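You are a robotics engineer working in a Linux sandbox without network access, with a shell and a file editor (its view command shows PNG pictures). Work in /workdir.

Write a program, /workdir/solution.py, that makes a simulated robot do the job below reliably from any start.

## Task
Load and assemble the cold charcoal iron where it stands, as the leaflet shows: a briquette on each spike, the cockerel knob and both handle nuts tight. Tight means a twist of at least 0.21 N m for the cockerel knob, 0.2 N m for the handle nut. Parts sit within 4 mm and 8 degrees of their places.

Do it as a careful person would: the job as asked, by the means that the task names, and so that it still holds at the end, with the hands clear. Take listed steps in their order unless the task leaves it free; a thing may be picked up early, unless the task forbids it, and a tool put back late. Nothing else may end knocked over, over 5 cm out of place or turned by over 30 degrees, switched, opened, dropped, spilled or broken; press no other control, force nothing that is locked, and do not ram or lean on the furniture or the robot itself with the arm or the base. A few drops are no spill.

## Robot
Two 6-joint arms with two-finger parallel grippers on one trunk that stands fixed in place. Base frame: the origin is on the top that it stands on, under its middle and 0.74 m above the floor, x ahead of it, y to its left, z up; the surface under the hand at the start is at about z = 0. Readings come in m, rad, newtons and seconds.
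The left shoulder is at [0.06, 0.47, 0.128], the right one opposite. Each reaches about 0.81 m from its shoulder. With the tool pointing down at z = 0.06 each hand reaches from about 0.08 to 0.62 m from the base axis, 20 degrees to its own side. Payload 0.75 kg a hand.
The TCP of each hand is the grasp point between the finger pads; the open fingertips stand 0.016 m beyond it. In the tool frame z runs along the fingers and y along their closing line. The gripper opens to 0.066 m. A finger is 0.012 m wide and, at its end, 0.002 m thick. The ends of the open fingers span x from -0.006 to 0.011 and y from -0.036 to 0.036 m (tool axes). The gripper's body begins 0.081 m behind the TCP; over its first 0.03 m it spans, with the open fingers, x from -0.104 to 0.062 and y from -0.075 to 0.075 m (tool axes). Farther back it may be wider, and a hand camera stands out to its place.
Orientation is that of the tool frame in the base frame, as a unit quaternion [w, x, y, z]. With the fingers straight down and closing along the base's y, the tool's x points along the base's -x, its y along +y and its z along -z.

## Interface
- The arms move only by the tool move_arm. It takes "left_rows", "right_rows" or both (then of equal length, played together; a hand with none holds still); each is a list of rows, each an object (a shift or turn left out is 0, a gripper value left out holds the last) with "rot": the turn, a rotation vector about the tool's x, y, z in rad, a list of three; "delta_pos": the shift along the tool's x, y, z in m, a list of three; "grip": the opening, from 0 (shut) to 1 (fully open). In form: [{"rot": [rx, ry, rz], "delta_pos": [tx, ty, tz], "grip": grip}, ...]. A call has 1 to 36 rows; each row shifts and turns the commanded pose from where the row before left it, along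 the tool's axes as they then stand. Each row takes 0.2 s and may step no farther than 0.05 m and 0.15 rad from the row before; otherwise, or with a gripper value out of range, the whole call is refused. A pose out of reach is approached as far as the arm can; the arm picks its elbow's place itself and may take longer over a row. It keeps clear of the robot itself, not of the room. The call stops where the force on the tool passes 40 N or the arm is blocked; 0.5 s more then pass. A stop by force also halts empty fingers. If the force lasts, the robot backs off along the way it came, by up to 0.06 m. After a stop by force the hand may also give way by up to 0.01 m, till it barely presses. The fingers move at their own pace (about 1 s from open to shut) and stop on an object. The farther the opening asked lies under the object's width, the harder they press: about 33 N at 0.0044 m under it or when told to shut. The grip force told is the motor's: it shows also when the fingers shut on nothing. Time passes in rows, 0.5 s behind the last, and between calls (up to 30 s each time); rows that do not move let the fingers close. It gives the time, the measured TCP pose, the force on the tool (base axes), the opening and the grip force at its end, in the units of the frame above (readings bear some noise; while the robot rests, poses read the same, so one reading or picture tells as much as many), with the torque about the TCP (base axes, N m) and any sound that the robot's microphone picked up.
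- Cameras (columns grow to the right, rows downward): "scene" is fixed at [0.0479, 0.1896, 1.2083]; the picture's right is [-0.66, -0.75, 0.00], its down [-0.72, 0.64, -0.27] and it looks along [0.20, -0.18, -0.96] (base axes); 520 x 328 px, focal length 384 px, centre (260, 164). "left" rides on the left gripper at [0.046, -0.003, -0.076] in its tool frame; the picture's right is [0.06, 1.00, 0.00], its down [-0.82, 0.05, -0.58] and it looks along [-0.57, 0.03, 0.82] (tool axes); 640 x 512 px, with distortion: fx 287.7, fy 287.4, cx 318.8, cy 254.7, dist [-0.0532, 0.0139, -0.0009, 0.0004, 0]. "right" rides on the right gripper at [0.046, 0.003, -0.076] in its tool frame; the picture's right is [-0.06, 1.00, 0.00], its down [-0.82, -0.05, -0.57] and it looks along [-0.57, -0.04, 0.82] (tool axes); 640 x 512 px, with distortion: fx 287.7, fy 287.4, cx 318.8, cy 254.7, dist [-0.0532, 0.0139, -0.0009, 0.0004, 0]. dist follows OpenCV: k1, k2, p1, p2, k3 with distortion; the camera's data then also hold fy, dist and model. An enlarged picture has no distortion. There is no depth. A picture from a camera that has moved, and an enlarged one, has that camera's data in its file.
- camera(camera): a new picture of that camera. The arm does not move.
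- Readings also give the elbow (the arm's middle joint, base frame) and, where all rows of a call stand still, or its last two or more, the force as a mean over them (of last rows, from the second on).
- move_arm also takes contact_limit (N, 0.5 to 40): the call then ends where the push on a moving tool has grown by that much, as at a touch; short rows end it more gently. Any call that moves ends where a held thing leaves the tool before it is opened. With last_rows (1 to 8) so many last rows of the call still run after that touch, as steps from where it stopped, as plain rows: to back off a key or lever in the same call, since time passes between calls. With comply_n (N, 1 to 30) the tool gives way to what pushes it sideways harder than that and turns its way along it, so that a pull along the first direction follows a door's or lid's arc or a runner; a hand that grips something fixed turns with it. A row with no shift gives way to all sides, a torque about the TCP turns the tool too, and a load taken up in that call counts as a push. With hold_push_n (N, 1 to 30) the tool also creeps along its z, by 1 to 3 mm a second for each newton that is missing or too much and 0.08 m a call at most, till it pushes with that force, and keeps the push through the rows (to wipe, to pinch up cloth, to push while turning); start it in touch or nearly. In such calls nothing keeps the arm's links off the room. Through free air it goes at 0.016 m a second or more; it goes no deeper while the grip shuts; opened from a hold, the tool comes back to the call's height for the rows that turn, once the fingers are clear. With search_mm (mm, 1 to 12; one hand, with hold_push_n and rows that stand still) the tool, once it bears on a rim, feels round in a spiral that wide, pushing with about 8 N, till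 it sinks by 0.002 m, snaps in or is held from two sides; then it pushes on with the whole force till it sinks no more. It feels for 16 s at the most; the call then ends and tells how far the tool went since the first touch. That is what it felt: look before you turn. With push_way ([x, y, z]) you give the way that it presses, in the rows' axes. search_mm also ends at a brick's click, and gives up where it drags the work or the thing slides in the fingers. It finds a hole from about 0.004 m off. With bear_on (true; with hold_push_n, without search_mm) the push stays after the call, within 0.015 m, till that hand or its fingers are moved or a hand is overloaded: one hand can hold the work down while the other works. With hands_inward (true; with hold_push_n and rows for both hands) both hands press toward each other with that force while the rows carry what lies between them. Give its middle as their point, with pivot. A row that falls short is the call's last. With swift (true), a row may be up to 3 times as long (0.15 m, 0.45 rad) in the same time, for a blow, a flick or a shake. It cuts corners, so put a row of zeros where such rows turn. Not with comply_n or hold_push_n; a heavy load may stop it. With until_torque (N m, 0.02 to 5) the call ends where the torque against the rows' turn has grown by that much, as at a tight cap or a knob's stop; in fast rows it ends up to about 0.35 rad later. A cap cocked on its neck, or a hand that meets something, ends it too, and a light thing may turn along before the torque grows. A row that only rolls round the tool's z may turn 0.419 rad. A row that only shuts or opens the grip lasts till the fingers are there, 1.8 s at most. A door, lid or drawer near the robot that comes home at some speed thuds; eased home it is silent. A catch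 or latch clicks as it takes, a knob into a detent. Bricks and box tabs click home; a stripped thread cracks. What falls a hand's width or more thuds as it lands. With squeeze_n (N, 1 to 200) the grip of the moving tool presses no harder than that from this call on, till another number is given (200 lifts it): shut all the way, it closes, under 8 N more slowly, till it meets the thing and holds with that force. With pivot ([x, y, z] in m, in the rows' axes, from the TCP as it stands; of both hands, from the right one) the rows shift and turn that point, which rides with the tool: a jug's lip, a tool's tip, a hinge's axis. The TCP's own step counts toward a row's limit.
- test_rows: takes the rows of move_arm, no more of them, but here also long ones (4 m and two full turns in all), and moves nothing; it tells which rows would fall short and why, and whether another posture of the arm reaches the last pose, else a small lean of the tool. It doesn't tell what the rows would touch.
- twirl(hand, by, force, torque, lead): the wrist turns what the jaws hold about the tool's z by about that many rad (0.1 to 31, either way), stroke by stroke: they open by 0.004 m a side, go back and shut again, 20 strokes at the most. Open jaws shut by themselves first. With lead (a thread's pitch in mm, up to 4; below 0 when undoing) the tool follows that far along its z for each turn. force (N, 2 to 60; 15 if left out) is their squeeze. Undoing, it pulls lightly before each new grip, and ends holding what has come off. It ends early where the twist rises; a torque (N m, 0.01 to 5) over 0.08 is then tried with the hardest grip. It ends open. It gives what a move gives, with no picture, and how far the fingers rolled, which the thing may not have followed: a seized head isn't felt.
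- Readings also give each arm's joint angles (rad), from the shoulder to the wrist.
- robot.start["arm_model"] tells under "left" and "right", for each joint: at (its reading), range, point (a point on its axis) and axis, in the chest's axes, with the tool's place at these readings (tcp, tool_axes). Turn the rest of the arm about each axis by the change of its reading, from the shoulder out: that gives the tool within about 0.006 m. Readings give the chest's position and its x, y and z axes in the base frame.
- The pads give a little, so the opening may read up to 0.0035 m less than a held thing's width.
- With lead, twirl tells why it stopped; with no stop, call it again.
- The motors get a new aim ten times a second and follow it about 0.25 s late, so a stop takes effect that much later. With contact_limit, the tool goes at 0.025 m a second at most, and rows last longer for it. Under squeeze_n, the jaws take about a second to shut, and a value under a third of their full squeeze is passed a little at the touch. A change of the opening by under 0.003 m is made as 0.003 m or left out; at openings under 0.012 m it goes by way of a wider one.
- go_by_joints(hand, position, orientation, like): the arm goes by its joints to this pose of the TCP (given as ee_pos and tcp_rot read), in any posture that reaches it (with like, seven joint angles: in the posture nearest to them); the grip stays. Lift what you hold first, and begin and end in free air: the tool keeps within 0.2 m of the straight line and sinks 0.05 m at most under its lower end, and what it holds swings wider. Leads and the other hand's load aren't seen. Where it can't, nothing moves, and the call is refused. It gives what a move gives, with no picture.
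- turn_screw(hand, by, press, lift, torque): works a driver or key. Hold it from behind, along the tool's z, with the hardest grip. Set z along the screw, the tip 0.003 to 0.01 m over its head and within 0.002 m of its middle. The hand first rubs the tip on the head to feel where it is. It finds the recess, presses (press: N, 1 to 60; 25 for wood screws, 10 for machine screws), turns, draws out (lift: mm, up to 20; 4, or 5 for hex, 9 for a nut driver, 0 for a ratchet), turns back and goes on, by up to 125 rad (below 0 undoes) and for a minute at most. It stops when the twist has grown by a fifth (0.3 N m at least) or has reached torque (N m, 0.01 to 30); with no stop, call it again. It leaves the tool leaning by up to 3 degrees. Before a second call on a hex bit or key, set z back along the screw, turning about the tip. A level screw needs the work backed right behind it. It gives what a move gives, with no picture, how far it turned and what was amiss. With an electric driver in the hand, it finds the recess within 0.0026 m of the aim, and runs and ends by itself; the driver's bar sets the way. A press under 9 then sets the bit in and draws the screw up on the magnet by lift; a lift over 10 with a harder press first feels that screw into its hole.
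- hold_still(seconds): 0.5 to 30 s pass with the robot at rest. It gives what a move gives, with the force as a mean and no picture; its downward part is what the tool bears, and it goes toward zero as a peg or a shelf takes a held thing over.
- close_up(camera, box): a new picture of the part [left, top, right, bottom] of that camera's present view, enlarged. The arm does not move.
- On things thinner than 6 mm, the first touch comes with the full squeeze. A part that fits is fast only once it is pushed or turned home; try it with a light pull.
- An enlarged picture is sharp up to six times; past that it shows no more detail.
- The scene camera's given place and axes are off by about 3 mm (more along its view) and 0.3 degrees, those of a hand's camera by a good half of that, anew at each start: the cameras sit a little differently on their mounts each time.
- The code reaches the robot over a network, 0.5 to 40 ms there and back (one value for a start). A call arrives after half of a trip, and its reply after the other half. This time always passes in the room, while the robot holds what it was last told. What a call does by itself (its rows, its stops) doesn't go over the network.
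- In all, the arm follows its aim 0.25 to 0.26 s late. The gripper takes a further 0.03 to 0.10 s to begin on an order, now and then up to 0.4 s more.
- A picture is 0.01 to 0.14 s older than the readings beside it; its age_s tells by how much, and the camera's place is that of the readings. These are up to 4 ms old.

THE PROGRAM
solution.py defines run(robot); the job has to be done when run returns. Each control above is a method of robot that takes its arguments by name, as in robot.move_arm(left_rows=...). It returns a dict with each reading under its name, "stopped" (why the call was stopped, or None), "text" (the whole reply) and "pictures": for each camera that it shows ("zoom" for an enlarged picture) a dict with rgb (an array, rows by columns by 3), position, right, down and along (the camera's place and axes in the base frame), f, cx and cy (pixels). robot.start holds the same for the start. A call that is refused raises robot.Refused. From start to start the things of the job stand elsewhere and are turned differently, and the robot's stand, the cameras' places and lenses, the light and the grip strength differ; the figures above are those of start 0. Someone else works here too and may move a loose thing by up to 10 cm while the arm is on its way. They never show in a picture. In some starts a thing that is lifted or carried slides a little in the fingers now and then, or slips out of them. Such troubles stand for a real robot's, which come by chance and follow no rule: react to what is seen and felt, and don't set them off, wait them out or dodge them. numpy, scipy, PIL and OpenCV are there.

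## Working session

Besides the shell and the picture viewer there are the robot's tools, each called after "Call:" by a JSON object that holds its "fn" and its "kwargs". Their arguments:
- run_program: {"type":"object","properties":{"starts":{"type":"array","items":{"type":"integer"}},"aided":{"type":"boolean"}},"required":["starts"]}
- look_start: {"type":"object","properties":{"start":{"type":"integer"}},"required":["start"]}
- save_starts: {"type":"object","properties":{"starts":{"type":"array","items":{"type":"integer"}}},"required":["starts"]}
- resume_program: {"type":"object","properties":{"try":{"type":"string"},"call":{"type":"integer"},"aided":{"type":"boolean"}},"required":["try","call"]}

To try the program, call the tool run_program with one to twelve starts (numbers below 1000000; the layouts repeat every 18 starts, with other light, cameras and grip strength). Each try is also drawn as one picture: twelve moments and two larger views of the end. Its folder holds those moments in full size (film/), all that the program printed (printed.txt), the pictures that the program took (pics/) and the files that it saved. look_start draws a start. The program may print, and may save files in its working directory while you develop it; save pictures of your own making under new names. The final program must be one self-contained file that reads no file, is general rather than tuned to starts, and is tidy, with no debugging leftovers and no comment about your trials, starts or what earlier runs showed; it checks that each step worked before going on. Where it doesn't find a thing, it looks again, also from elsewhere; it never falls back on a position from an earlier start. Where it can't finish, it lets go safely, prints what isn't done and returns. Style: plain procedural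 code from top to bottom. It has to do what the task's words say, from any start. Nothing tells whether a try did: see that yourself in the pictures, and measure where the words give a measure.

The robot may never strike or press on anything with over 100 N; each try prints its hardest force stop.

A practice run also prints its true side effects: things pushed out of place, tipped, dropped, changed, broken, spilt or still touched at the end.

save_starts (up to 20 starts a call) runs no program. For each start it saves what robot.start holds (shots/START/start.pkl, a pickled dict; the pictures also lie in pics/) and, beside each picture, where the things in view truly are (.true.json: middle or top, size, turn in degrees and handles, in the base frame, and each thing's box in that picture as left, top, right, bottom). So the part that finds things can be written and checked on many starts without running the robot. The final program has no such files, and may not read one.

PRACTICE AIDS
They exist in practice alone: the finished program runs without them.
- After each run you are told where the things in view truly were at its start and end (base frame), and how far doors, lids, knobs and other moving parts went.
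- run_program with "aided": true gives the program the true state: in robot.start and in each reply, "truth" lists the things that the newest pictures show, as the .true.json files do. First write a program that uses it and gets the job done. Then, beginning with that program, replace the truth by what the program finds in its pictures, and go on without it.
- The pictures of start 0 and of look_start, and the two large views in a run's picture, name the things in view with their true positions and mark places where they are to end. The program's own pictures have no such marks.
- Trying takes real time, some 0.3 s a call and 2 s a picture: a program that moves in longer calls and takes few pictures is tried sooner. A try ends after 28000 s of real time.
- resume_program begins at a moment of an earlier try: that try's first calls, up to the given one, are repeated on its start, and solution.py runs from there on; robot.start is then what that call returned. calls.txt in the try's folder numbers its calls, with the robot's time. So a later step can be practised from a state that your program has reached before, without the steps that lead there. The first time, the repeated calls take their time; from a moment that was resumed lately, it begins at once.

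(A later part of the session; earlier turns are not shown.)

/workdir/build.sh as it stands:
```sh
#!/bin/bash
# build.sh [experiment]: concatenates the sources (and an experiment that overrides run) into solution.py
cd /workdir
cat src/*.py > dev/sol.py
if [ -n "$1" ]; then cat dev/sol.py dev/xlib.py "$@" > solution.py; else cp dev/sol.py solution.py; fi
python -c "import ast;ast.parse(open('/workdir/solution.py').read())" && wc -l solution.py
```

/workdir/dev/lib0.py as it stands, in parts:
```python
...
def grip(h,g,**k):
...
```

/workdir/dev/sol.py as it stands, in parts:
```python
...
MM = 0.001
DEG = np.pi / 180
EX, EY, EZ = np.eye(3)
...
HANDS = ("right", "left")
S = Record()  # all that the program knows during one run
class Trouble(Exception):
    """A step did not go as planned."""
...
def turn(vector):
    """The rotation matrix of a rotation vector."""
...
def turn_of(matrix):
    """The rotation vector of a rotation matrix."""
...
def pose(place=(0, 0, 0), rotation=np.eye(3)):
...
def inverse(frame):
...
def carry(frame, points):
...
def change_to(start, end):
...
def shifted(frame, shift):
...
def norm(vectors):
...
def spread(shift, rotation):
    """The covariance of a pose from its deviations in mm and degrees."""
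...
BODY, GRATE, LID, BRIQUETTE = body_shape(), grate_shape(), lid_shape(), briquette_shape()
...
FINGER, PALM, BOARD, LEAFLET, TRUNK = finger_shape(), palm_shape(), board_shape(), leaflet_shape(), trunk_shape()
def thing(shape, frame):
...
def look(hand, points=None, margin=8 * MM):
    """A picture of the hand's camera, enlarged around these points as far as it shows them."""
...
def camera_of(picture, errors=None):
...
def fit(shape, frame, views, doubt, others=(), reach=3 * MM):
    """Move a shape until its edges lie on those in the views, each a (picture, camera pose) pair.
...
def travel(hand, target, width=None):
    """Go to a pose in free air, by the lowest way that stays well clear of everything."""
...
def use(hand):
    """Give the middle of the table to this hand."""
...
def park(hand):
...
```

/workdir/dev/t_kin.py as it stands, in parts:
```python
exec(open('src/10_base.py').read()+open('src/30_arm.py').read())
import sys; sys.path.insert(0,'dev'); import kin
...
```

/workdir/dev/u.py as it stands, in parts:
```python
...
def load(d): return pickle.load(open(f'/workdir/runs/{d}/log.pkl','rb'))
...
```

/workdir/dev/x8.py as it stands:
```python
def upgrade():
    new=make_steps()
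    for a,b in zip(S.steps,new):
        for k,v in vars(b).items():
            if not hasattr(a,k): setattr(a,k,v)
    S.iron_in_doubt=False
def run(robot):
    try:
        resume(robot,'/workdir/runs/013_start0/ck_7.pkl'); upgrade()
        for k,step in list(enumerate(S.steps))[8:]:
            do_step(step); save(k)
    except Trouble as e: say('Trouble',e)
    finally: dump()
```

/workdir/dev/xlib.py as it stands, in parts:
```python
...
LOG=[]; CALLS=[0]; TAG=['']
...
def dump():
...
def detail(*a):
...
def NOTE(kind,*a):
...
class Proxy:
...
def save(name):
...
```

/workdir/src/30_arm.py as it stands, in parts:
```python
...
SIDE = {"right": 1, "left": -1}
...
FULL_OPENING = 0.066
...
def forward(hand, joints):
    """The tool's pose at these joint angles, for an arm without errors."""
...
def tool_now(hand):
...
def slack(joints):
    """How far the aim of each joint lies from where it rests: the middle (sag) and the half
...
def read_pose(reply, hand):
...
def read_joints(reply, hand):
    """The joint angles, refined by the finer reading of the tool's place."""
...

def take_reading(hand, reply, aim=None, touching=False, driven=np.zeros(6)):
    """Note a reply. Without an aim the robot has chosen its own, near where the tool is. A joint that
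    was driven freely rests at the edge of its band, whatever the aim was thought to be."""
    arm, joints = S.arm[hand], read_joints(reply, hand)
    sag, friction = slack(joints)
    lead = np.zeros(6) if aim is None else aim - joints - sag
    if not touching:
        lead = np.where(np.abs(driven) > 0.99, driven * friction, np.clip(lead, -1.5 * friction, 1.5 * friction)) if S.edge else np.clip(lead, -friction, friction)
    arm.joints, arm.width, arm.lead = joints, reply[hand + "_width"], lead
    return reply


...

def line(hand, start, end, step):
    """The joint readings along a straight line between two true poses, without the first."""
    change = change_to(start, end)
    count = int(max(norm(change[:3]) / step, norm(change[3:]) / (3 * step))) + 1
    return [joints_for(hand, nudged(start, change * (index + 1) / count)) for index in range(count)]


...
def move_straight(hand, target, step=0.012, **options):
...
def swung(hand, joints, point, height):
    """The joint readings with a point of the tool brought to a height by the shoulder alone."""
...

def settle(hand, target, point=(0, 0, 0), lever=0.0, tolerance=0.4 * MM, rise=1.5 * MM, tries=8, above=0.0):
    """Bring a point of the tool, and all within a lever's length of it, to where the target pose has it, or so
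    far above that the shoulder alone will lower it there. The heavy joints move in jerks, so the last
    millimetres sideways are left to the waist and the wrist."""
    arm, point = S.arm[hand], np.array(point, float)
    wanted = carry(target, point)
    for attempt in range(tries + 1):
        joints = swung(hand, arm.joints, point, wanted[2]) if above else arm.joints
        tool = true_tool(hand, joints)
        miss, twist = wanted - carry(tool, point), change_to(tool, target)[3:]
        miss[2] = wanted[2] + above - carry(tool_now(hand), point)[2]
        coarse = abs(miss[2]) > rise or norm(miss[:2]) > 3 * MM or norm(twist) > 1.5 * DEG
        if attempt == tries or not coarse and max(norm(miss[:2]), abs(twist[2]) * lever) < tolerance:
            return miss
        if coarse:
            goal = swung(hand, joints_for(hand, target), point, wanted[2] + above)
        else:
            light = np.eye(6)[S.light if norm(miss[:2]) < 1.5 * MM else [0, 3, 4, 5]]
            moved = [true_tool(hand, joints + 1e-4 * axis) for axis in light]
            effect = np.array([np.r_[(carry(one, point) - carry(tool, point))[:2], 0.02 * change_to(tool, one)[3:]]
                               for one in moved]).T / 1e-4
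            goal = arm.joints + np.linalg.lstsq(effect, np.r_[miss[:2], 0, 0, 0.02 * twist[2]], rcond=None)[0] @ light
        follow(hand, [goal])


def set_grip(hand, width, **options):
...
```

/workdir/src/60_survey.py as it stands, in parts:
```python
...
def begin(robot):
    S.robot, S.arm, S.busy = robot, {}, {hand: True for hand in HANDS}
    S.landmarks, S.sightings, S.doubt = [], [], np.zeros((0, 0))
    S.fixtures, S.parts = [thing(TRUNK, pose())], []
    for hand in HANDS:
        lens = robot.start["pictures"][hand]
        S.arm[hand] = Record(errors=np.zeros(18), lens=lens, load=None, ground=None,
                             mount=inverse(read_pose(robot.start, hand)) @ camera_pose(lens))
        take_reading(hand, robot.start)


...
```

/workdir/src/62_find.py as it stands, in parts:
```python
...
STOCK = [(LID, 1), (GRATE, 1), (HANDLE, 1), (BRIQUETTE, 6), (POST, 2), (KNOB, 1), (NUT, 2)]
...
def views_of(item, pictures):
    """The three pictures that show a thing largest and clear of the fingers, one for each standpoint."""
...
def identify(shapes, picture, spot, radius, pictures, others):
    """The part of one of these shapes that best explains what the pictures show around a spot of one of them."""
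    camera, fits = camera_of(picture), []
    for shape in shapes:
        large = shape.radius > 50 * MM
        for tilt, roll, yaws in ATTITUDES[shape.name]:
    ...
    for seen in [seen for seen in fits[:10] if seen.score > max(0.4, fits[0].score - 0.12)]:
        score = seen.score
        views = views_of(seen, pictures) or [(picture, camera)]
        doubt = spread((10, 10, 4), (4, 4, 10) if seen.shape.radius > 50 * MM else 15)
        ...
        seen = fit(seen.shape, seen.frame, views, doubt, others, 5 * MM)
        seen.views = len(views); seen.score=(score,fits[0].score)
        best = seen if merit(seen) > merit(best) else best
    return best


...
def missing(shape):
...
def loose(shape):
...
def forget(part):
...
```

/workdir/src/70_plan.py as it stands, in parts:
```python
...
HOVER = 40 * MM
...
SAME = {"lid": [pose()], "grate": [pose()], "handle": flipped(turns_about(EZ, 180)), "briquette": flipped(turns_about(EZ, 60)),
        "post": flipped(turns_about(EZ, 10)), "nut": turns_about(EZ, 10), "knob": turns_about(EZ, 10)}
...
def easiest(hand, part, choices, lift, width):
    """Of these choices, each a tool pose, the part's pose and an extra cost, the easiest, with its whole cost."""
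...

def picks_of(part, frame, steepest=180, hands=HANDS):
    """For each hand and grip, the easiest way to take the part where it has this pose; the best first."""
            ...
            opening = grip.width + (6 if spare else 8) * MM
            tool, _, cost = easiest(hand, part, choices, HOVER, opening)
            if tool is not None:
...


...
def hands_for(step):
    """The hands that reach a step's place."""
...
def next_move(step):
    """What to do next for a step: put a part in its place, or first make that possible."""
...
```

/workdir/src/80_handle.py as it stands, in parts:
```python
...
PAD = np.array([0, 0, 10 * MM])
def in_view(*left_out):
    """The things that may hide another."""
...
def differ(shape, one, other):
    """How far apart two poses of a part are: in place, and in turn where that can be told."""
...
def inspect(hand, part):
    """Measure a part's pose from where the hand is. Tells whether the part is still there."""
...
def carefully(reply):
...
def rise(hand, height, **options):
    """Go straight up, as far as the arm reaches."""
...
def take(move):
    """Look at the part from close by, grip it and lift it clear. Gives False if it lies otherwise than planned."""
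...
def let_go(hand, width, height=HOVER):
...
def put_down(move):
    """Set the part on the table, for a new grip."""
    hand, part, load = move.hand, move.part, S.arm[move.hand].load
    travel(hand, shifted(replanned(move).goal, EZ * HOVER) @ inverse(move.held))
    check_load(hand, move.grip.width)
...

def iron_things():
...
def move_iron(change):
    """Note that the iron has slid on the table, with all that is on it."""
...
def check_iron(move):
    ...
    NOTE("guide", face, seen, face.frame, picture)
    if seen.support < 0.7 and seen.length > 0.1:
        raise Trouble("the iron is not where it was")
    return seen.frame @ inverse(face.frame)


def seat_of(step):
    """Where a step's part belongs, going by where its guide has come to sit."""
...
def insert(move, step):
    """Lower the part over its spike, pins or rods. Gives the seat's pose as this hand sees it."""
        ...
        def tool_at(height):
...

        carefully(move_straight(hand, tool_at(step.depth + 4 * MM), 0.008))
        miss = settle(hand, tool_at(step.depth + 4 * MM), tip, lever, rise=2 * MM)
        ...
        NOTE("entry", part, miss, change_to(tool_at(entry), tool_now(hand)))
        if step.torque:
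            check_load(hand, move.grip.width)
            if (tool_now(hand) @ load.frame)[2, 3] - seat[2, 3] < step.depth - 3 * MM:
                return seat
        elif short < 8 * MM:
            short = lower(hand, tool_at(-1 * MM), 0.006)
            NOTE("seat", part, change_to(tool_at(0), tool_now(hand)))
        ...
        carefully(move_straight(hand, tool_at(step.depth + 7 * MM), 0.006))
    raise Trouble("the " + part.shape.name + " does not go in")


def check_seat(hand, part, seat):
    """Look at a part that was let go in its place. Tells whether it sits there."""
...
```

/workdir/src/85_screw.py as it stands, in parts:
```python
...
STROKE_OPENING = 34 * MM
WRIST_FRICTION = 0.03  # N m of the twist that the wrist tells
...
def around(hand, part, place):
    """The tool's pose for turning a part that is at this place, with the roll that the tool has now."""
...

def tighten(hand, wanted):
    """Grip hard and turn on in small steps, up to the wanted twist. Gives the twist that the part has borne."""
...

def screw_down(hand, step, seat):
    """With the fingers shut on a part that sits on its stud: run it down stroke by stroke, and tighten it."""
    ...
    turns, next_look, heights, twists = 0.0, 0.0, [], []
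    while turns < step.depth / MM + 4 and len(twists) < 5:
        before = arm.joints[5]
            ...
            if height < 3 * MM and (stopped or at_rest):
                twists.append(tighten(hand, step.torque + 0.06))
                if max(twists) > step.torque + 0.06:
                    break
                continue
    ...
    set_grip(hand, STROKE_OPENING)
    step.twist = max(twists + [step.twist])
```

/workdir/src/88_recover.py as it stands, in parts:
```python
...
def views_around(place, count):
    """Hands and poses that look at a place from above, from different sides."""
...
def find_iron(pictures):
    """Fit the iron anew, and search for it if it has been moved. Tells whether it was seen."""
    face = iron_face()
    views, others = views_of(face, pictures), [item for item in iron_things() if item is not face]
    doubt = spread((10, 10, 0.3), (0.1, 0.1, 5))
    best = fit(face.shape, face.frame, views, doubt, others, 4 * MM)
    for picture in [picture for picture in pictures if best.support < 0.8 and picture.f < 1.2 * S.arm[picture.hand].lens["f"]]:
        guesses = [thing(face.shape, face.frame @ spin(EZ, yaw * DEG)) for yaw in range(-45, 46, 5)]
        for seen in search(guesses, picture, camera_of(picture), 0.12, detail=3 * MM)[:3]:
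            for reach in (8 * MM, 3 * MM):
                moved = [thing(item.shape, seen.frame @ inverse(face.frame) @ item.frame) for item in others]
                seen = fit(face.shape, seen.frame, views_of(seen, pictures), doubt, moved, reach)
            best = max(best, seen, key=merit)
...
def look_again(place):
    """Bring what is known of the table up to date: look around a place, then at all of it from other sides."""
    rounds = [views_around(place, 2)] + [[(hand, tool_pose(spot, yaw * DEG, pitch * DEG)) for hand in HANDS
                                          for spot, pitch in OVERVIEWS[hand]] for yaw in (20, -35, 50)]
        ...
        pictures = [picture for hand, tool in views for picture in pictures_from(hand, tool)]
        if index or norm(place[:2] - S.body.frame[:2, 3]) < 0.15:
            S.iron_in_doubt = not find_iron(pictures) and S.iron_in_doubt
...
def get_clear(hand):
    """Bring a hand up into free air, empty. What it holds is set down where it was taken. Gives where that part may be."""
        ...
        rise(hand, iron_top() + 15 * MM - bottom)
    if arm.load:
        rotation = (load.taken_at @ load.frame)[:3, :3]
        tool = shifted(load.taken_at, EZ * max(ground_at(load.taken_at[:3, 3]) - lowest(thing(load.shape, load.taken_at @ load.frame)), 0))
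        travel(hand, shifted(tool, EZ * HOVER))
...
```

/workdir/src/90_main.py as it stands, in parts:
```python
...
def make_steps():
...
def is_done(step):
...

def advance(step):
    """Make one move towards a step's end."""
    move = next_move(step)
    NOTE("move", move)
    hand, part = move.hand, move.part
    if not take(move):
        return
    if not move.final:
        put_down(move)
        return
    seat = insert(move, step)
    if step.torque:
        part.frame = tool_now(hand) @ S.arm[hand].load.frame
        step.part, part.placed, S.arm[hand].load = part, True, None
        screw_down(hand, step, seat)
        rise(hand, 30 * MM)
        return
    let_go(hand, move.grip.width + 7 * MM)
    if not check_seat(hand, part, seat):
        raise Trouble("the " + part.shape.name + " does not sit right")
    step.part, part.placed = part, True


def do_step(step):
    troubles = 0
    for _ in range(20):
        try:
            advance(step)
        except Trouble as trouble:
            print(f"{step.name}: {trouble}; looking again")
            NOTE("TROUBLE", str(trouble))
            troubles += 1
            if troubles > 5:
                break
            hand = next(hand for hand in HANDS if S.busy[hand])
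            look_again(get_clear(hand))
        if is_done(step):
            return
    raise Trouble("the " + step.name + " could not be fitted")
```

```bash
cd /workdir && python - <<'E'
s=open('src/30_arm.py').read()
a=s.index('def take_reading'); b=s.index('def line(')
s=s[:a]+'''def take_reading(hand, reply, aim=None, touching=False):
    """Note a reply. Without an aim the robot has chosen its own, near where the tool is."""
    arm = S.arm[hand]
    arm.joints, arm.width = read_joints(reply, hand), reply[hand + "_width"]
    sag, friction = slack(arm.joints)
    if aim is None:
        arm.lead, arm.push = np.zeros(6), np.zeros(6)
    else:
        arm.lead = aim - arm.joints - sag if touching else np.clip(aim - arm.joints - sag, -friction, friction)
    return reply


def follow(hand, path, touching=False, grip=None, rest=0, **options):
    """Drive through a list of joint readings, one row each. The aim of a joint is led by its friction
    while it is to move, so that the joint itself keeps to the path."""
    arm = S.arm[hand]
    joints, lead, rows = arm.joints, arm.lead, []
    last = forward(hand, joints + slack(joints)[0] + lead)
    for target in path:
        sag, friction = slack(target)
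        moving = np.abs(target - joints) > 1e-9
        lead = np.clip(lead + np.where(moving, 4 * (target - joints), -arm.push), -friction, friction)
        joints, aim, arm.push = target, target + sag + lead, lead * moving
        step = inverse(last) @ forward(hand, aim)
        pieces = int(max(norm(step[:3, 3]) / 0.049, norm(turn_of(step)) / 0.149)) + 1
        rows += [{"delta_pos": (turn(-turn_of(step) * piece / pieces) @ step[:3, 3] / pieces).tolist(),
                  "rot": (turn_of(step) / pieces).tolist()} for piece in range(pieces)]
        last = last @ step
    if grip is not None:
        rows[0]["grip"] = float(np.clip(grip / FULL_OPENING, 0, 1))
    rows += [{}] * rest
    for first in range(0, len(rows), 36):
        reply = S.robot.move_arm(**{hand + "_rows": rows[first:first + 36]}, **options)
        if reply["stopped"]:
            return take_reading(hand, reply)
    return take_reading(hand, reply, aim, touching)


'''+s[b:]
s=s.replace("np.eye(6)[S.light if norm(miss[:2]) < 1.5 * MM else [0, 3, 4, 5]]","np.eye(6)[[0, 3, 4, 5]]")
s=s.replace("tolerance=0.4 * MM, rise=1.5 * MM, tries=8, above","tolerance=0.45 * MM, rise=1.5 * MM, tries=8, above")
open('src/30_arm.py','w').write(s)
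s=open('src/80_handle.py').read()
old=s[s.index("        carefully(move_straight(hand, tool_at(step.depth + 4 * MM), 0.008))"):s.index("        if step.torque:\n            check_load")]
new='''        carefully(move_straight(hand, tool_at(step.depth + 6 * MM), 0.008))
        miss = settle(hand, tool_at(step.depth), tip, lever, rise=3.5 * MM, above=6 * MM)
        entry = step.depth - (7 if step.torque else 8) * MM
        start, end = arm.joints, swung(hand, arm.joints, tip, carry(tool_at(entry), tip)[2])
        carefully(follow(hand, np.linspace(start, end, 6)[1:], touching=True))
        short = carry(tool_now(hand), tip)[2] - carry(tool_at(entry), tip)[2]
        NOTE("entry", part, miss, carry(tool_now(hand), tip) - carry(tool_at(entry), tip))
        if short > 3 * MM:
            carefully(follow(hand, [swung(hand, arm.joints, tip, carry(tool_at(entry - 2 * MM), tip)[2])], touching=True))
            short = carry(tool_now(hand), tip)[2] - carry(tool_at(entry), tip)[2]
            NOTE("again", carry(tool_now(hand), tip) - carry(tool_at(entry), tip))
'''
s=s.replace(old,new).replace("        elif short < 8 * MM:\n            short = lower","        elif short < 5 * MM:\n            short = lower")
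s=s.replace('''    hand, part, load = move.hand, move.part, S.arm[move.hand].load
    correction = check_iron''','''    hand, part, arm, load = move.hand, move.part, S.arm[move.hand], S.arm[move.hand].load
    correction = check_iron''')
open('src/80_handle.py','w').write(s)
s=open('dev/x8.py').read()
s=s.replace("    S.iron_in_doubt=False","    S.iron_in_doubt=False\n    for arm in S.arm.values(): arm.push=getattr(arm,'push',np.zeros(6))").replace("013_start0/ck_7","018_start0/ck_8").replace("[8:]","[9:]")
open('dev/x8.py','w').write(s)
E
./build.sh dev/x8.py
```

```text
1908 solution.py
```

Call:
{"fn": "resume_program", "kwargs": {"try": "018_start0", "call": 522}}

```text
start 0: the program ran to its end; ended at 1409 s after 315 calls; force stops 0; side effects: none; picture: runs/021_start0/film.png
truly, at the start (base frame, m): fire grate middle [0.255, 0.219, 0.033], turned 61.0 degrees; charcoal briquette middle [0.25, -0.225, 0.029], turned -90.0 degrees; charcoal briquette middle [0.211, -0.377, 0.029], turned -133.0 degrees; charcoal briquette middle [0.128, -0.284, 0.021], turned -117.0 degrees; charcoal briquette middle [0.31, -0.225, 0.029], turned -90.0 degrees; charcoal briquette middle [0.298, -0.336, 0.029], turned -107.0 degrees; charcoal briquette middle [0.182, -0.267, 0.012], turned 52.0 degrees; iron lid middle [0.422, 0.177, 0.056], turned -90.0 degrees; handle post middle [0.5, -0.042, 0.036], turned -136.0 degrees; handle post middle [0.409, -0.045, 0.036], turned -70.0 degrees; wooden handle middle [0.515, -0.385, 0.017], turned -25.0 degrees; cockerel knob middle [0.447, -0.095, 0.018], turned 104.0 degrees; handle nut middle [0.435, -0.202, 0.016], turned -15.0 degrees; handle nut middle [0.382, -0.303, 0.016], turned -136.0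 degrees; teal t-shirt middle [0.389, 0.459, 0.036], its own corners (two of the hem, then the upper outer ends) [[0.385, 0.538, 0.005], [0.393, 0.466, 0.005], [0.291, 0.41, 0.005], [0.466, 0.514, 0.005]], the middle of its top edge [0.366, 0.375, 0.009], 21% lying open; washing tray middle [0.38, 0.462, 0.03], turned -90.0 degrees
truly, at the end (base frame, m): iron lid middle [0.327, -0.059, 0.122], turned -90.0 degrees; handle post middle [0.328, -0.099, 0.104], turned -127.0 degrees; handle post middle [0.327, 0.018, 0.104], turned -177.0 degrees; wooden handle middle [0.328, -0.04, 0.142], turned 90.0 degrees; cockerel knob middle [0.327, -0.148, 0.099], turned -98.0 degrees; handle nut middle [0.328, -0.099, 0.16], turned -100.0 degrees; handle nut middle [0.327, 0.017, 0.16], turned -130.0 degrees; charcoal iron body middle [0.327, -0.058, 0.049], turned -90.0 degrees; beige work board middle [0.361, -0.05, 0.011], turned -90.0 degrees; teal t-shirt middle [0.389, 0.459, 0.036], its own corners (two of the hem, then the upper outer ends) [[0.385, 0.538, 0.005], [0.393, 0.466, 0.005], [0.291, 0.41, 0.005], [0.466, 0.514, 0.005]], the middle of its top edge [0.366, 0.375, 0.009], 21% lying open; washing tray middle [0.38, 0.462, 0.03], turned -90.0 degrees; leaflet middle [0.628, -0.027, 0.133], turned -90.0 degrees; leaflet middle [0.443, 0.832, 0.453], turned -90.0 degrees
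```

```bash
cd /workdir && cut -c1-150 runs/021_start0/detail.txt
```

```text
[522] MOVE post right pitch 25 cost 1.4 [408. -47.  36.] tilt 0 FINAL
[524] inspect post [ 0.5  0.1  0.5  0.1 -0.1  0.1] sup 1.00 len 104
[528] grip post [-0.4 -0.4  0.4] [-0.1 -0.5 -1.   0.1 -0.  -0. ] 20.8
[530] load post [ 0.1 -0.1  0.4 -0.1 -0.1 -0.5] sup 1.00 len 82
[533] guide lid [ 0.7  0.9  0.8  0.  -0.   0.2] sup 0.99 len 306
[535] load post [ 0.1 -0.   0.1 -0.   0.2  0.1] sup 1.00 len 82
[545] entry post [ 0.3  1.4 -1. ] [ 0.  -0.7  2. ]
[546] seat post [ 0.7  0.1  0.8  0.1 -0.1  0.1]
[549] placed post [ 0.3  0.1  0.1 -0.   0.1 -0. ] sup 0.90 len 91
[549] checkpoint 9
[549] MOVE post right pitch -18 cost 0.6 [499. -45.  36.] tilt 0 FINAL
[552] inspect post [ 0.3 -0.4  0.1  0.2 -0.  -0.5] sup 0.97 len 213
[555] grip post [ 0.1 -0.6  0.3] [-0.6 -0.7 -0.3  0.2 -0.3  0. ] 21.1
[557] load post [ 0.3 -0.7  0.1  0.6 -0.6 -1.4] sup 0.97 len 197
[559] guide lid [ 0.3  0.   0.9 -0.  -0.   0.1] sup 0.95 len 522
[561] load post [ 0.1  0.  -0.1  0.   0.  -0.1] sup 0.98 len 197
[564] entry post [-0.4 -0.2 -0.8] [ 0.5 -0.3 -0.6]
[565] seat post [ 1.  -0.5 -1.  -0.3  0.3 -0.8]
[568] placed post [ 0.6 -0.1 -0.1  0.2 -0.2 -0.1] sup 0.94 len 191
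[568] checkpoint 10
[568] MOVE handle right pitch -6 cost 1.3 [ 511. -388.   17.] tilt 6 FINAL
[570] inspect handle [ 0.7  1.2 -0.5 -0.1 -0.3 -1.5] sup 0.97 len 393
[578] grip handle [-1.8  0.8 -0.9] [ 1.1 -1.2  0.8  0.5  0.4  0. ] 25.7
[580] load handle [ 0.2 -0.3  0.   1.   0.3  0.2] sup 0.98 len 299
[582] guide lid [ 0.8  0.7  0.2  0.  -0.   0.2] sup 1.00 len 240
[584] load handle [ 0.  -0.  -0.1  0.4  0.2 -0. ] sup 0.96 len 299
[593] entry handle [ 0.2 -0.2 -3.4] [-0.3  0.2 -1.5]
[594] seat handle [ 1.1  0.2 -0.6 -0.2  0.1  0.1]
[597] placed handle [ 0.8  0.2  0.6 -0.1 -0.1  0.1] sup 0.95 len 346
[597] checkpoint 11
[597] MOVE nut right pitch -12 cost 6.3 [ 378. -305.   17.] tilt 1 -> [240.  80.] tilt 0
[599] inspect nut [-0.6 -0.7  0.8 -0.7 -0.1 -0.4] sup 0.94 len 209
[603] grip nut [-0.4 -0.1  0.4] [ 0.4  0.1 -0.3 -0.3  0.2  0.3] 24.1
[605] load nut [-0.1 -0.3  1.3 -0.  -0.4 -0.1] sup 0.96 len 137
[608] load nut [-0.   0.   0.  -0.1  0.   0.1] sup 0.98 len 136
[610] down nut [ 0.4 -1.   0.2 -0.1 -0.1  0. ]
[612] MOVE nut left pitch 0 cost 3.9 [240.  79.  16.] tilt 0 FINAL
[616] inspect nut [ 0.1  1.4  2.3  0.  -0.   0. ] sup 0.99 len 214
[620] grip nut [-0.1 -0.1 -0.5] [-0.  -0.3  0.6  0.1  0.3 -0.2] 24.8
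[622] load nut [-0.3 -0.1  1.  -0.1 -0.5  0.9] sup 0.98 len 161
[624] guide lid [ 0.5  1.5  0.6 -0.1 -0.   0.1] sup 0.97 len 361
[626] load nut [ 0.  -0.   0.  -0.  -0.1  1.3] sup 0.98 len 169
[633] entry nut [-0.2 -0.2  0.4] [-0.5 -0.4 -1.8]
[634] load nut [ 0.3  0.   0.  -0.1 -2.9  0.7] sup 0.99 len 171
[638] inspect nut [-0.1 -1.1  0.2  0.2  0.2  2.9] sup 0.97 len 210
[638] turns 0.27 8.4
[649] inspect nut [ 0.  -0.3 -1.4  0.   0.   5. ] sup 0.97 len 202
[649] turns 1.35 7.0
[658] inspect nut [ 0.2 -0.2 -1.4 -0.1  0.  -3.2] sup 0.98 len 199
[658] turns 2.43 5.6
[671] inspect nut [-0.  -0.1 -1.4 -0.   0.1 -3.8] sup 0.98 len 203
[671] turns 3.51 4.2
[684] inspect nut [ 0.3 -0.1 -1.3  0.1  0.1 -4.6] sup 0.97 len 203
[684] turns 4.59 2.9
[693] inspect nut [ 0.   0.2 -1.2  0.   0.1 -1.6] sup 0.97 len 210
[693] turns 5.67 1.7
[698] STOPPED move_arm stopped in row 18 (left hand): the torque grew by the amount asked; the commanded pose is now the measured one
[701] inspect nut [-0.  -0.2 -0.6  0.   0.1 -1.4] sup 0.99 len 206
[701] turns 6.02 1.1
[714] tighten [0.19, 0.22, 0.19, 0.24, 0.21, 0.24, 0.27, 0.26, 0.3]
[716] checkpoint 12
[716] MOVE nut right pitch 0 cost 1.9 [ 432. -205.   17.] tilt 1 FINAL
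[719] inspect nut [-0.3 -0.6  1.9 -0.5  0.2 -0.3] sup 0.94 len 213
[724] grip nut [0.6 0.  1.1] [-0.5  0.2 -1.  -0.2  0.1  0.1] 24.1
[726] load nut [-0.3 -0.2  1.3 -0.1 -0.9  0.6] sup 0.94 len 156
[728] guide lid [ 0.6 -0.1  0.6 -0.  -0.1  0.1] sup 1.00 len 326
[730] load nut [ 0.   0.  -0.1 -0.2 -0.  -0. ] sup 0.95 len 158
[738] entry nut [-0.2 -0.4 -0.4] [ 0.6 -0.4  1.5]
[739] load nut [-0.1 -0.   0.2  0.1  0.4  0.1] sup 0.96 len 156
[743] inspect nut [ 0.9 -0.3 -2.2  0.5 -0.1 -0.5] sup 0.94 len 210
[743] turns 0.27 9.0
[754] inspect nut [ 0.1  0.2 -1.7  0.1  0.   3.2] sup 0.96 len 203
[754] turns 1.35 7.3
[763] inspect nut [-0.2 -0.1 -1.2  0.1 -0.1 -0.9] sup 0.95 len 203
[763] turns 2.43 6.1
[773] inspect nut [ 0.2 -0.1 -1.4  0.1  0.  -2.6] sup 0.95 len 203
[773] turns 3.51 4.7
[784] inspect nut [ 0.  -0.  -1.3  0.1 -0.1 -0.7] sup 0.95 len 203
[784] turns 4.59 3.4
[794] inspect nut [ 0.1  0.3 -1.3  0.1  0.1 -2.3] sup 0.94 len 203
[794] turns 5.67 2.1
[800] STOPPED move_arm stopped in row 4 (right hand): the torque grew by the amount asked; the commanded pose is now the measured one
[803] inspect nut [ 0.2 -0.1 -0.8  0.1 -0.   4.7] sup 0.96 len 202
[803] turns 6.28 1.3
[823] tighten [0.14, 0.15, 0.17, 0.13, 0.15, 0.12, 0.14, 0.09, 0.08, 0.04, 0.04, 0.05, 0.1, 0.19, 0.21]
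[824] STOPPED move_arm stopped in row 11 (right hand): the torque grew by the amount asked; the commanded pose is now the measured one
[827] inspect nut [-0.   0.  -0.2  0.1  0.1 -0.7] sup 0.96 len 143
[827] turns 6.45 1.2
[835] tighten [0.16, 0.33, 0.32]
[837] checkpoint 13
```

View /workdir/runs/021_start0/film.png

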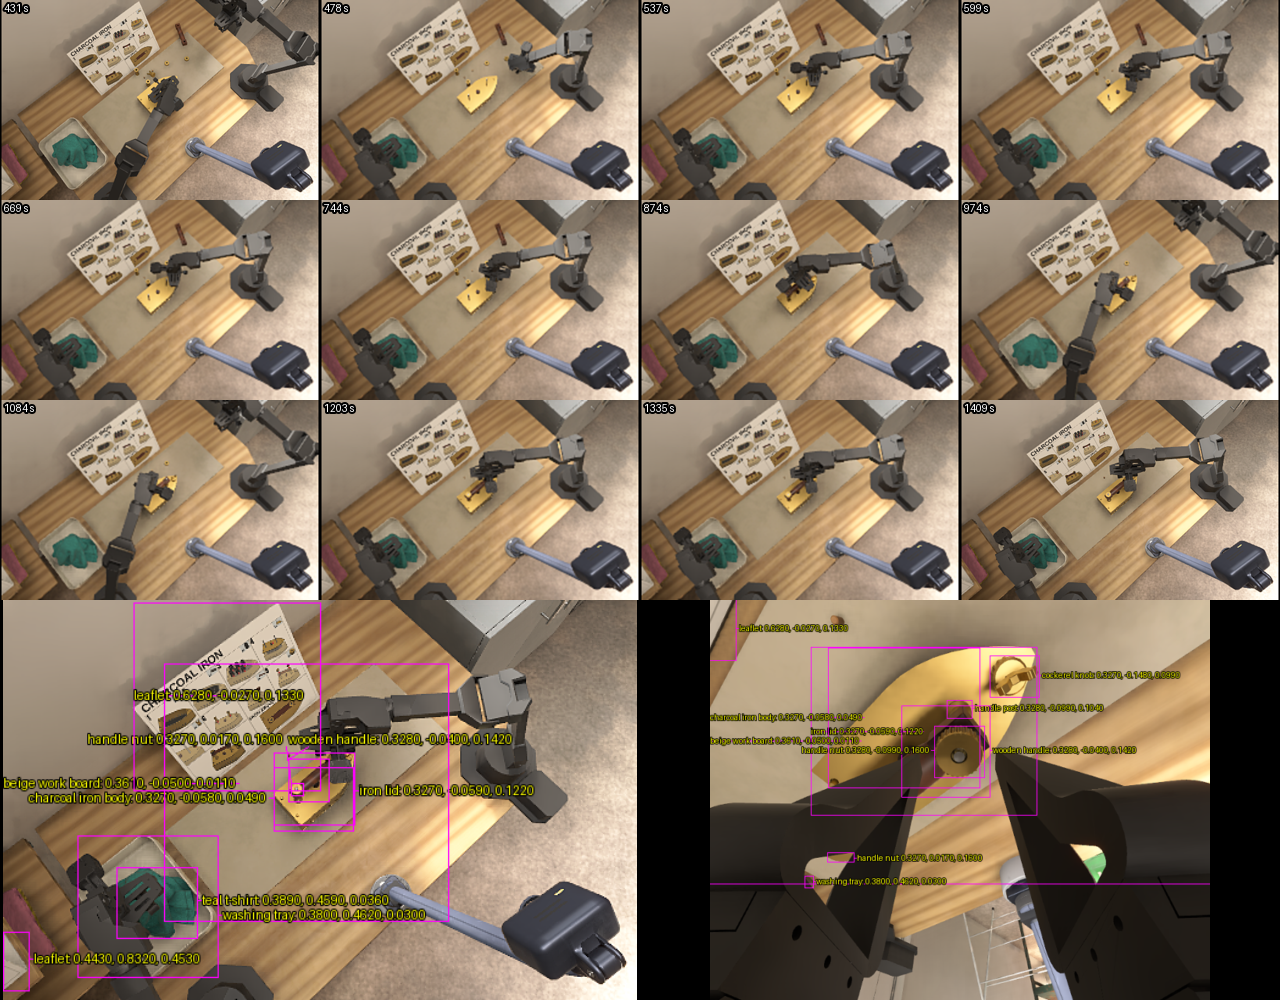

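```bash
cd /workdir && python - <<'E'
s=open('src/85_screw.py').read()
a=s.index('def tighten'); b=s.index('def screw_down')
s=s[:a]+'''def tighten(hand, wanted, last):
    """Grip hard and turn on in small steps, up to the wanted twist. The fingers may slip over a rib or two
    before they hold best. Gives the twist that the part has borne."""
    set_grip(hand, 0, squeeze_n=200)
    start, angle, twists, borne = S.arm[hand].joints, 0.0, [0.0], 0.0
    while angle < min(0.9, abs(last - start[5])) and borne < wanted:
        angle += 0.02 if twists[-1] > 0.12 else 0.035
        reply = follow(hand, [start + np.eye(6)[5] * SIDE[hand] * angle], touching=True, rest=2)
        carefully(reply)
        twists.append(-read_pose(reply, hand)[:3, 2] @ reply[hand + "_wrist_torque"] - WRIST_FRICTION)
        borne = max(borne, sum(twists[-3:]) / 3)
    NOTE("tighten", str(np.round(twists, 2).tolist()))
    return borne


'''+s[b:]
s=s.replace("len(twists) < 5:","len(twists) < 3:")
s=s.replace('''                twists.append(tighten(hand, step.torque + 0.06))
                if max(twists) > step.torque + 0.06:
                    break''','''                twists.append(tighten(hand, step.torque + 0.09, last))
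                if max(twists) > step.torque + 0.05:
                    break''')
s=s.replace('''    step.twist = max(twists + [step.twist])
''','''    step.twist = max(twists + [step.twist])
    rise(hand, 30 * MM)


def screw_again(step):
    """Take hold of a part that is on its stud but not yet tight, and go on with it."""
    part = step.part
    picks = picks_of(part, part.frame, 0, hands_for(step), 8 * MM)
    if not picks:
        raise Trouble("there is no way to the " + step.name)
    hand, tool = picks[0].hand, picks[0].tool
    use(hand)
    travel(hand, shifted(tool, EZ * 12 * MM), STROKE_OPENING)
    if not inspect(hand, part) or norm((part.frame - seat_of(step))[:2, 3]) > 5 * MM:
        step.part = None
        forget(part)
        raise Trouble("the " + step.name + " is not on its stud")
    settle(hand, around(hand, part, part.frame[:3, 3] + EZ * 12 * MM), PAD, tolerance=0.7 * MM, rise=4 * MM, tries=3)
    carefully(move_straight(hand, around(hand, part, part.frame[:3, 3]), 0.006))
    settle(hand, around(hand, part, part.frame[:3, 3]), PAD, tolerance=0.7 * MM, rise=2 * MM, tries=4)
    set_grip(hand, 0, squeeze_n=22)
    screw_down(hand, step, seat_of(step))
''')
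open('src/85_screw.py','w').write(s)

s=open('src/70_plan.py').read()
s=s.replace("def picks_of(part, frame, steepest=180, hands=HANDS):","def picks_of(part, frame, steepest=180, hands=HANDS, lift=HOVER):").replace("easiest(hand, part, choices, HOVER, opening)","easiest(hand, part, choices, lift, opening)")
open('src/70_plan.py','w').write(s)

s=open('src/80_handle.py').read()
s=s.replace('''    if seen.support < 0.7 and seen.length > 0.1:
        raise Trouble("the iron is not where it was")
    return seen.frame @ inverse(face.frame)
''','''    if seen.support < 0.8 and seen.length > 0.1:
        rise(hand, 0.08)
        S.iron_in_doubt = not find_iron([look(hand)])
        raise Trouble("the iron is not where it was")
    change = seen.frame @ inverse(face.frame)
    move_iron(change)
    return change
''')
s=s.replace('''    raise Trouble("the " + part.shape.name + " does not go in")''','''    S.iron_in_doubt = True
    raise Trouble("the " + part.shape.name + " does not go in")''')
s=s[:s.index('def check_seat')]+'''def sits(part, seat):
    misses = [differ(part.shape, seat @ same, part.frame) for same in SAME[part.shape.name]]
    return any(shift < 3.5 * MM and twist < 6.5 * DEG for shift, twist in misses)


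def check_seat(hand, part, seat):
    """Look at a part that was let go in its place. Tells whether it sits there."""
    picture = look(hand, carry(seat, part.shape.corners))
    seen = fit(part.shape, seat, [(picture, camera_of(picture))], spread((2, 2, 1), (1.5, 1.5, 3)), in_view(part))
    NOTE("placed", part, seen, seat, picture)
    part.frame = seen.frame
    return seen.support > 0.75 and sits(part, seat)
'''
open('src/80_handle.py','w').write(s)

s=open('src/88_recover.py').read()
s=s.replace('''    views, others = views_of(face, pictures), [item for item in iron_things() if item is not face]
''','''    views, others = views_of(face, pictures), [item for item in iron_things() if item is not face]
    held = [thing(arm.load.shape, tool_now(hand) @ arm.load.frame) for hand, arm in S.arm.items() if arm.load]
''').replace("views, doubt, others, 4 * MM)","views, doubt, others + held, 4 * MM)").replace("0.12, detail=3 * MM)","0.12, held, 3 * MM)").replace("doubt, moved, reach)","doubt, moved + held, reach)")
s=s.replace('''    if arm.load:
        rotation = (load.taken_at @ load.frame)[:3, :3]
''','''    if arm.load:
''')
open('src/88_recover.py','w').write(s)

s=open('src/60_survey.py').read()
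s=s.replace("S.fixtures, S.parts = [thing(TRUNK, pose())], []","S.fixtures, S.parts, S.iron_in_doubt = [thing(TRUNK, pose())], [], False")
open('src/60_survey.py','w').write(s)
s=open('src/62_find.py').read()
s=s.replace("        score = seen.score\n","").replace("        seen.views = len(views); seen.score=(score,fits[0].score)\n","")
open('src/62_find.py','w').write(s)

s=open('src/90_main.py').read()
s=s[:s.index('def advance')]+'''def advance(step):
    """Make one move towards a step's end."""
    if step.part:
        screw_again(step)
        return
    for part in loose(step.shape):
        if not step.torque and sits(part, seat_of(step)):
            step.part, part.placed = part, True
            return
    move = next_move(step)
    NOTE("move", move)
    hand, part = move.hand, move.part
    if not take(move):
        return
    if not move.final:
        put_down(move)
        return
    seat = insert(move, step)
    if step.torque:
        part.frame = tool_now(hand) @ S.arm[hand].load.frame
        step.part, part.placed, S.arm[hand].load = part, True, None
        screw_down(hand, step, seat)
        return
    let_go(hand, move.grip.width + 7 * MM)
    if not check_seat(hand, part, seat):
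        raise Trouble("the " + part.shape.name + " does not sit right")
    step.part, part.placed = part, True


def do_step(step):
    """Move after move till the step is done. After any trouble, get clear and look at the table again."""
    troubles = 0
    for _ in range(20):
        try:
            advance(step)
        except Trouble as trouble:
            print(f"{step.name}: {trouble}")
            NOTE("TROUBLE", str(trouble))
            troubles += 1
            if troubles > 5:
                break
            look_again(get_clear(next(hand for hand in HANDS if S.busy[hand])))
        if is_done(step):
            return
    raise Trouble("the " + step.name + " could not be fitted")


def review(steps):
    """Look the iron over from two sides. Gives those of these steps whose parts are not in their places."""
    pictures = [picture for hand, tool in views_around(S.body.frame[:3, 3], 2) for picture in pictures_from(hand, tool)]
    find_iron(pictures)
    amiss = []
    for step in steps:
        part = step.part
        seen = fit(part.shape, part.frame, views_of(part, pictures), spread(2, (2, 2, 5)), in_view(part))
        NOTE("review", step.name, change_to(seat_of(step), seen.frame)[:3], "%.2f" % seen.support, seen.length)
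        if seen.length > 3 * part.shape.radius and (seen.support < 0.6 or not sits(seen, seat_of(step))):
            part.frame = seen.frame
            amiss.append(step)
    return amiss


def assemble():
    survey()
    if any(missing(shape) for shape, _ in STOCK):
        look_again(None)
    filling = [step for step in S.steps if step.shape is BRIQUETTE]
    for step in S.steps:
        for other in review(filling) if step.shape is LID else ():
            other.part.placed, other.part = False, None
            do_step(other)
        do_step(step)
        SAVE(step)
    for step in review([step for step in S.steps if step.shape not in (GRATE, BRIQUETTE)]):
        step.part = None


def run(robot):
    begin(robot)
    S.steps = make_steps()
    try:
        assemble()
    except (Trouble, robot.Refused) as trouble:
        print("Giving up:", trouble)
    for hand in [hand for hand in HANDS if S.busy[hand] and S.landmarks]:
        try:
            get_clear(hand)
            park(hand)
        except (Trouble, robot.Refused) as trouble:
            print(f"The {hand} hand stays where it is:", trouble)
    undone = [step.name for step in S.steps if not is_done(step)]
    print("Not done: " + ", ".join(undone) if undone else "The iron is loaded and assembled.")
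    for step in S.steps:
        if step.twist:
            print(f"{step.name}: tightened with {step.twist:.2f} N m")
'''
open('src/90_main.py','w').write(s)
s=open('src/88_recover.py').read()
s=s.replace('''look around a place, then at all of it from other sides."""
    rounds = [views_around(place, 2)] +''','''look around a place, if one is given,
    then at all of it from other sides."""
    rounds = [[] if place is None else views_around(place, 2)] +''').replace("if index or norm(place[:2] - S.body.frame[:2, 3]) < 0.15:","if index or pictures and norm(place[:2] - S.body.frame[:2, 3]) < 0.15:")
open('src/88_recover.py','w').write(s)
E
cat > dev/xf.py <<'E'
_run=run; T0=[0]
def SAVE(step): save([s is step for s in S.steps].index(True))
_survey=survey
def survey():
    _survey(); save('s'); detail('missing',[(s.name,missing(s)) for s,_ in STOCK if missing(s)])
_pf=pictures_from
def pictures_from(hand,tool):
    P=_pf(hand,tool)
    for p in P: LOG.append(dict(tag='view',call=CALLS[0],picture=Record(**{**vars(p),'image':cv2.imencode('.jpg',p.image,[1,93])[1]})))
    return P
_la=look_again
def look_again(place):
    save('l%d'%CALLS[0]); detail('look again at',None if place is None else place*1000); _la(place)
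def run(robot):
    t=time.time()
    try: _run(Proxy(robot))
    finally: dump(); detail('real %.0f s, cpu %.0f s'%(time.time()-t,time.process_time()))
E
./build.sh dev/xf.py
```

```text
1998 solution.py
```

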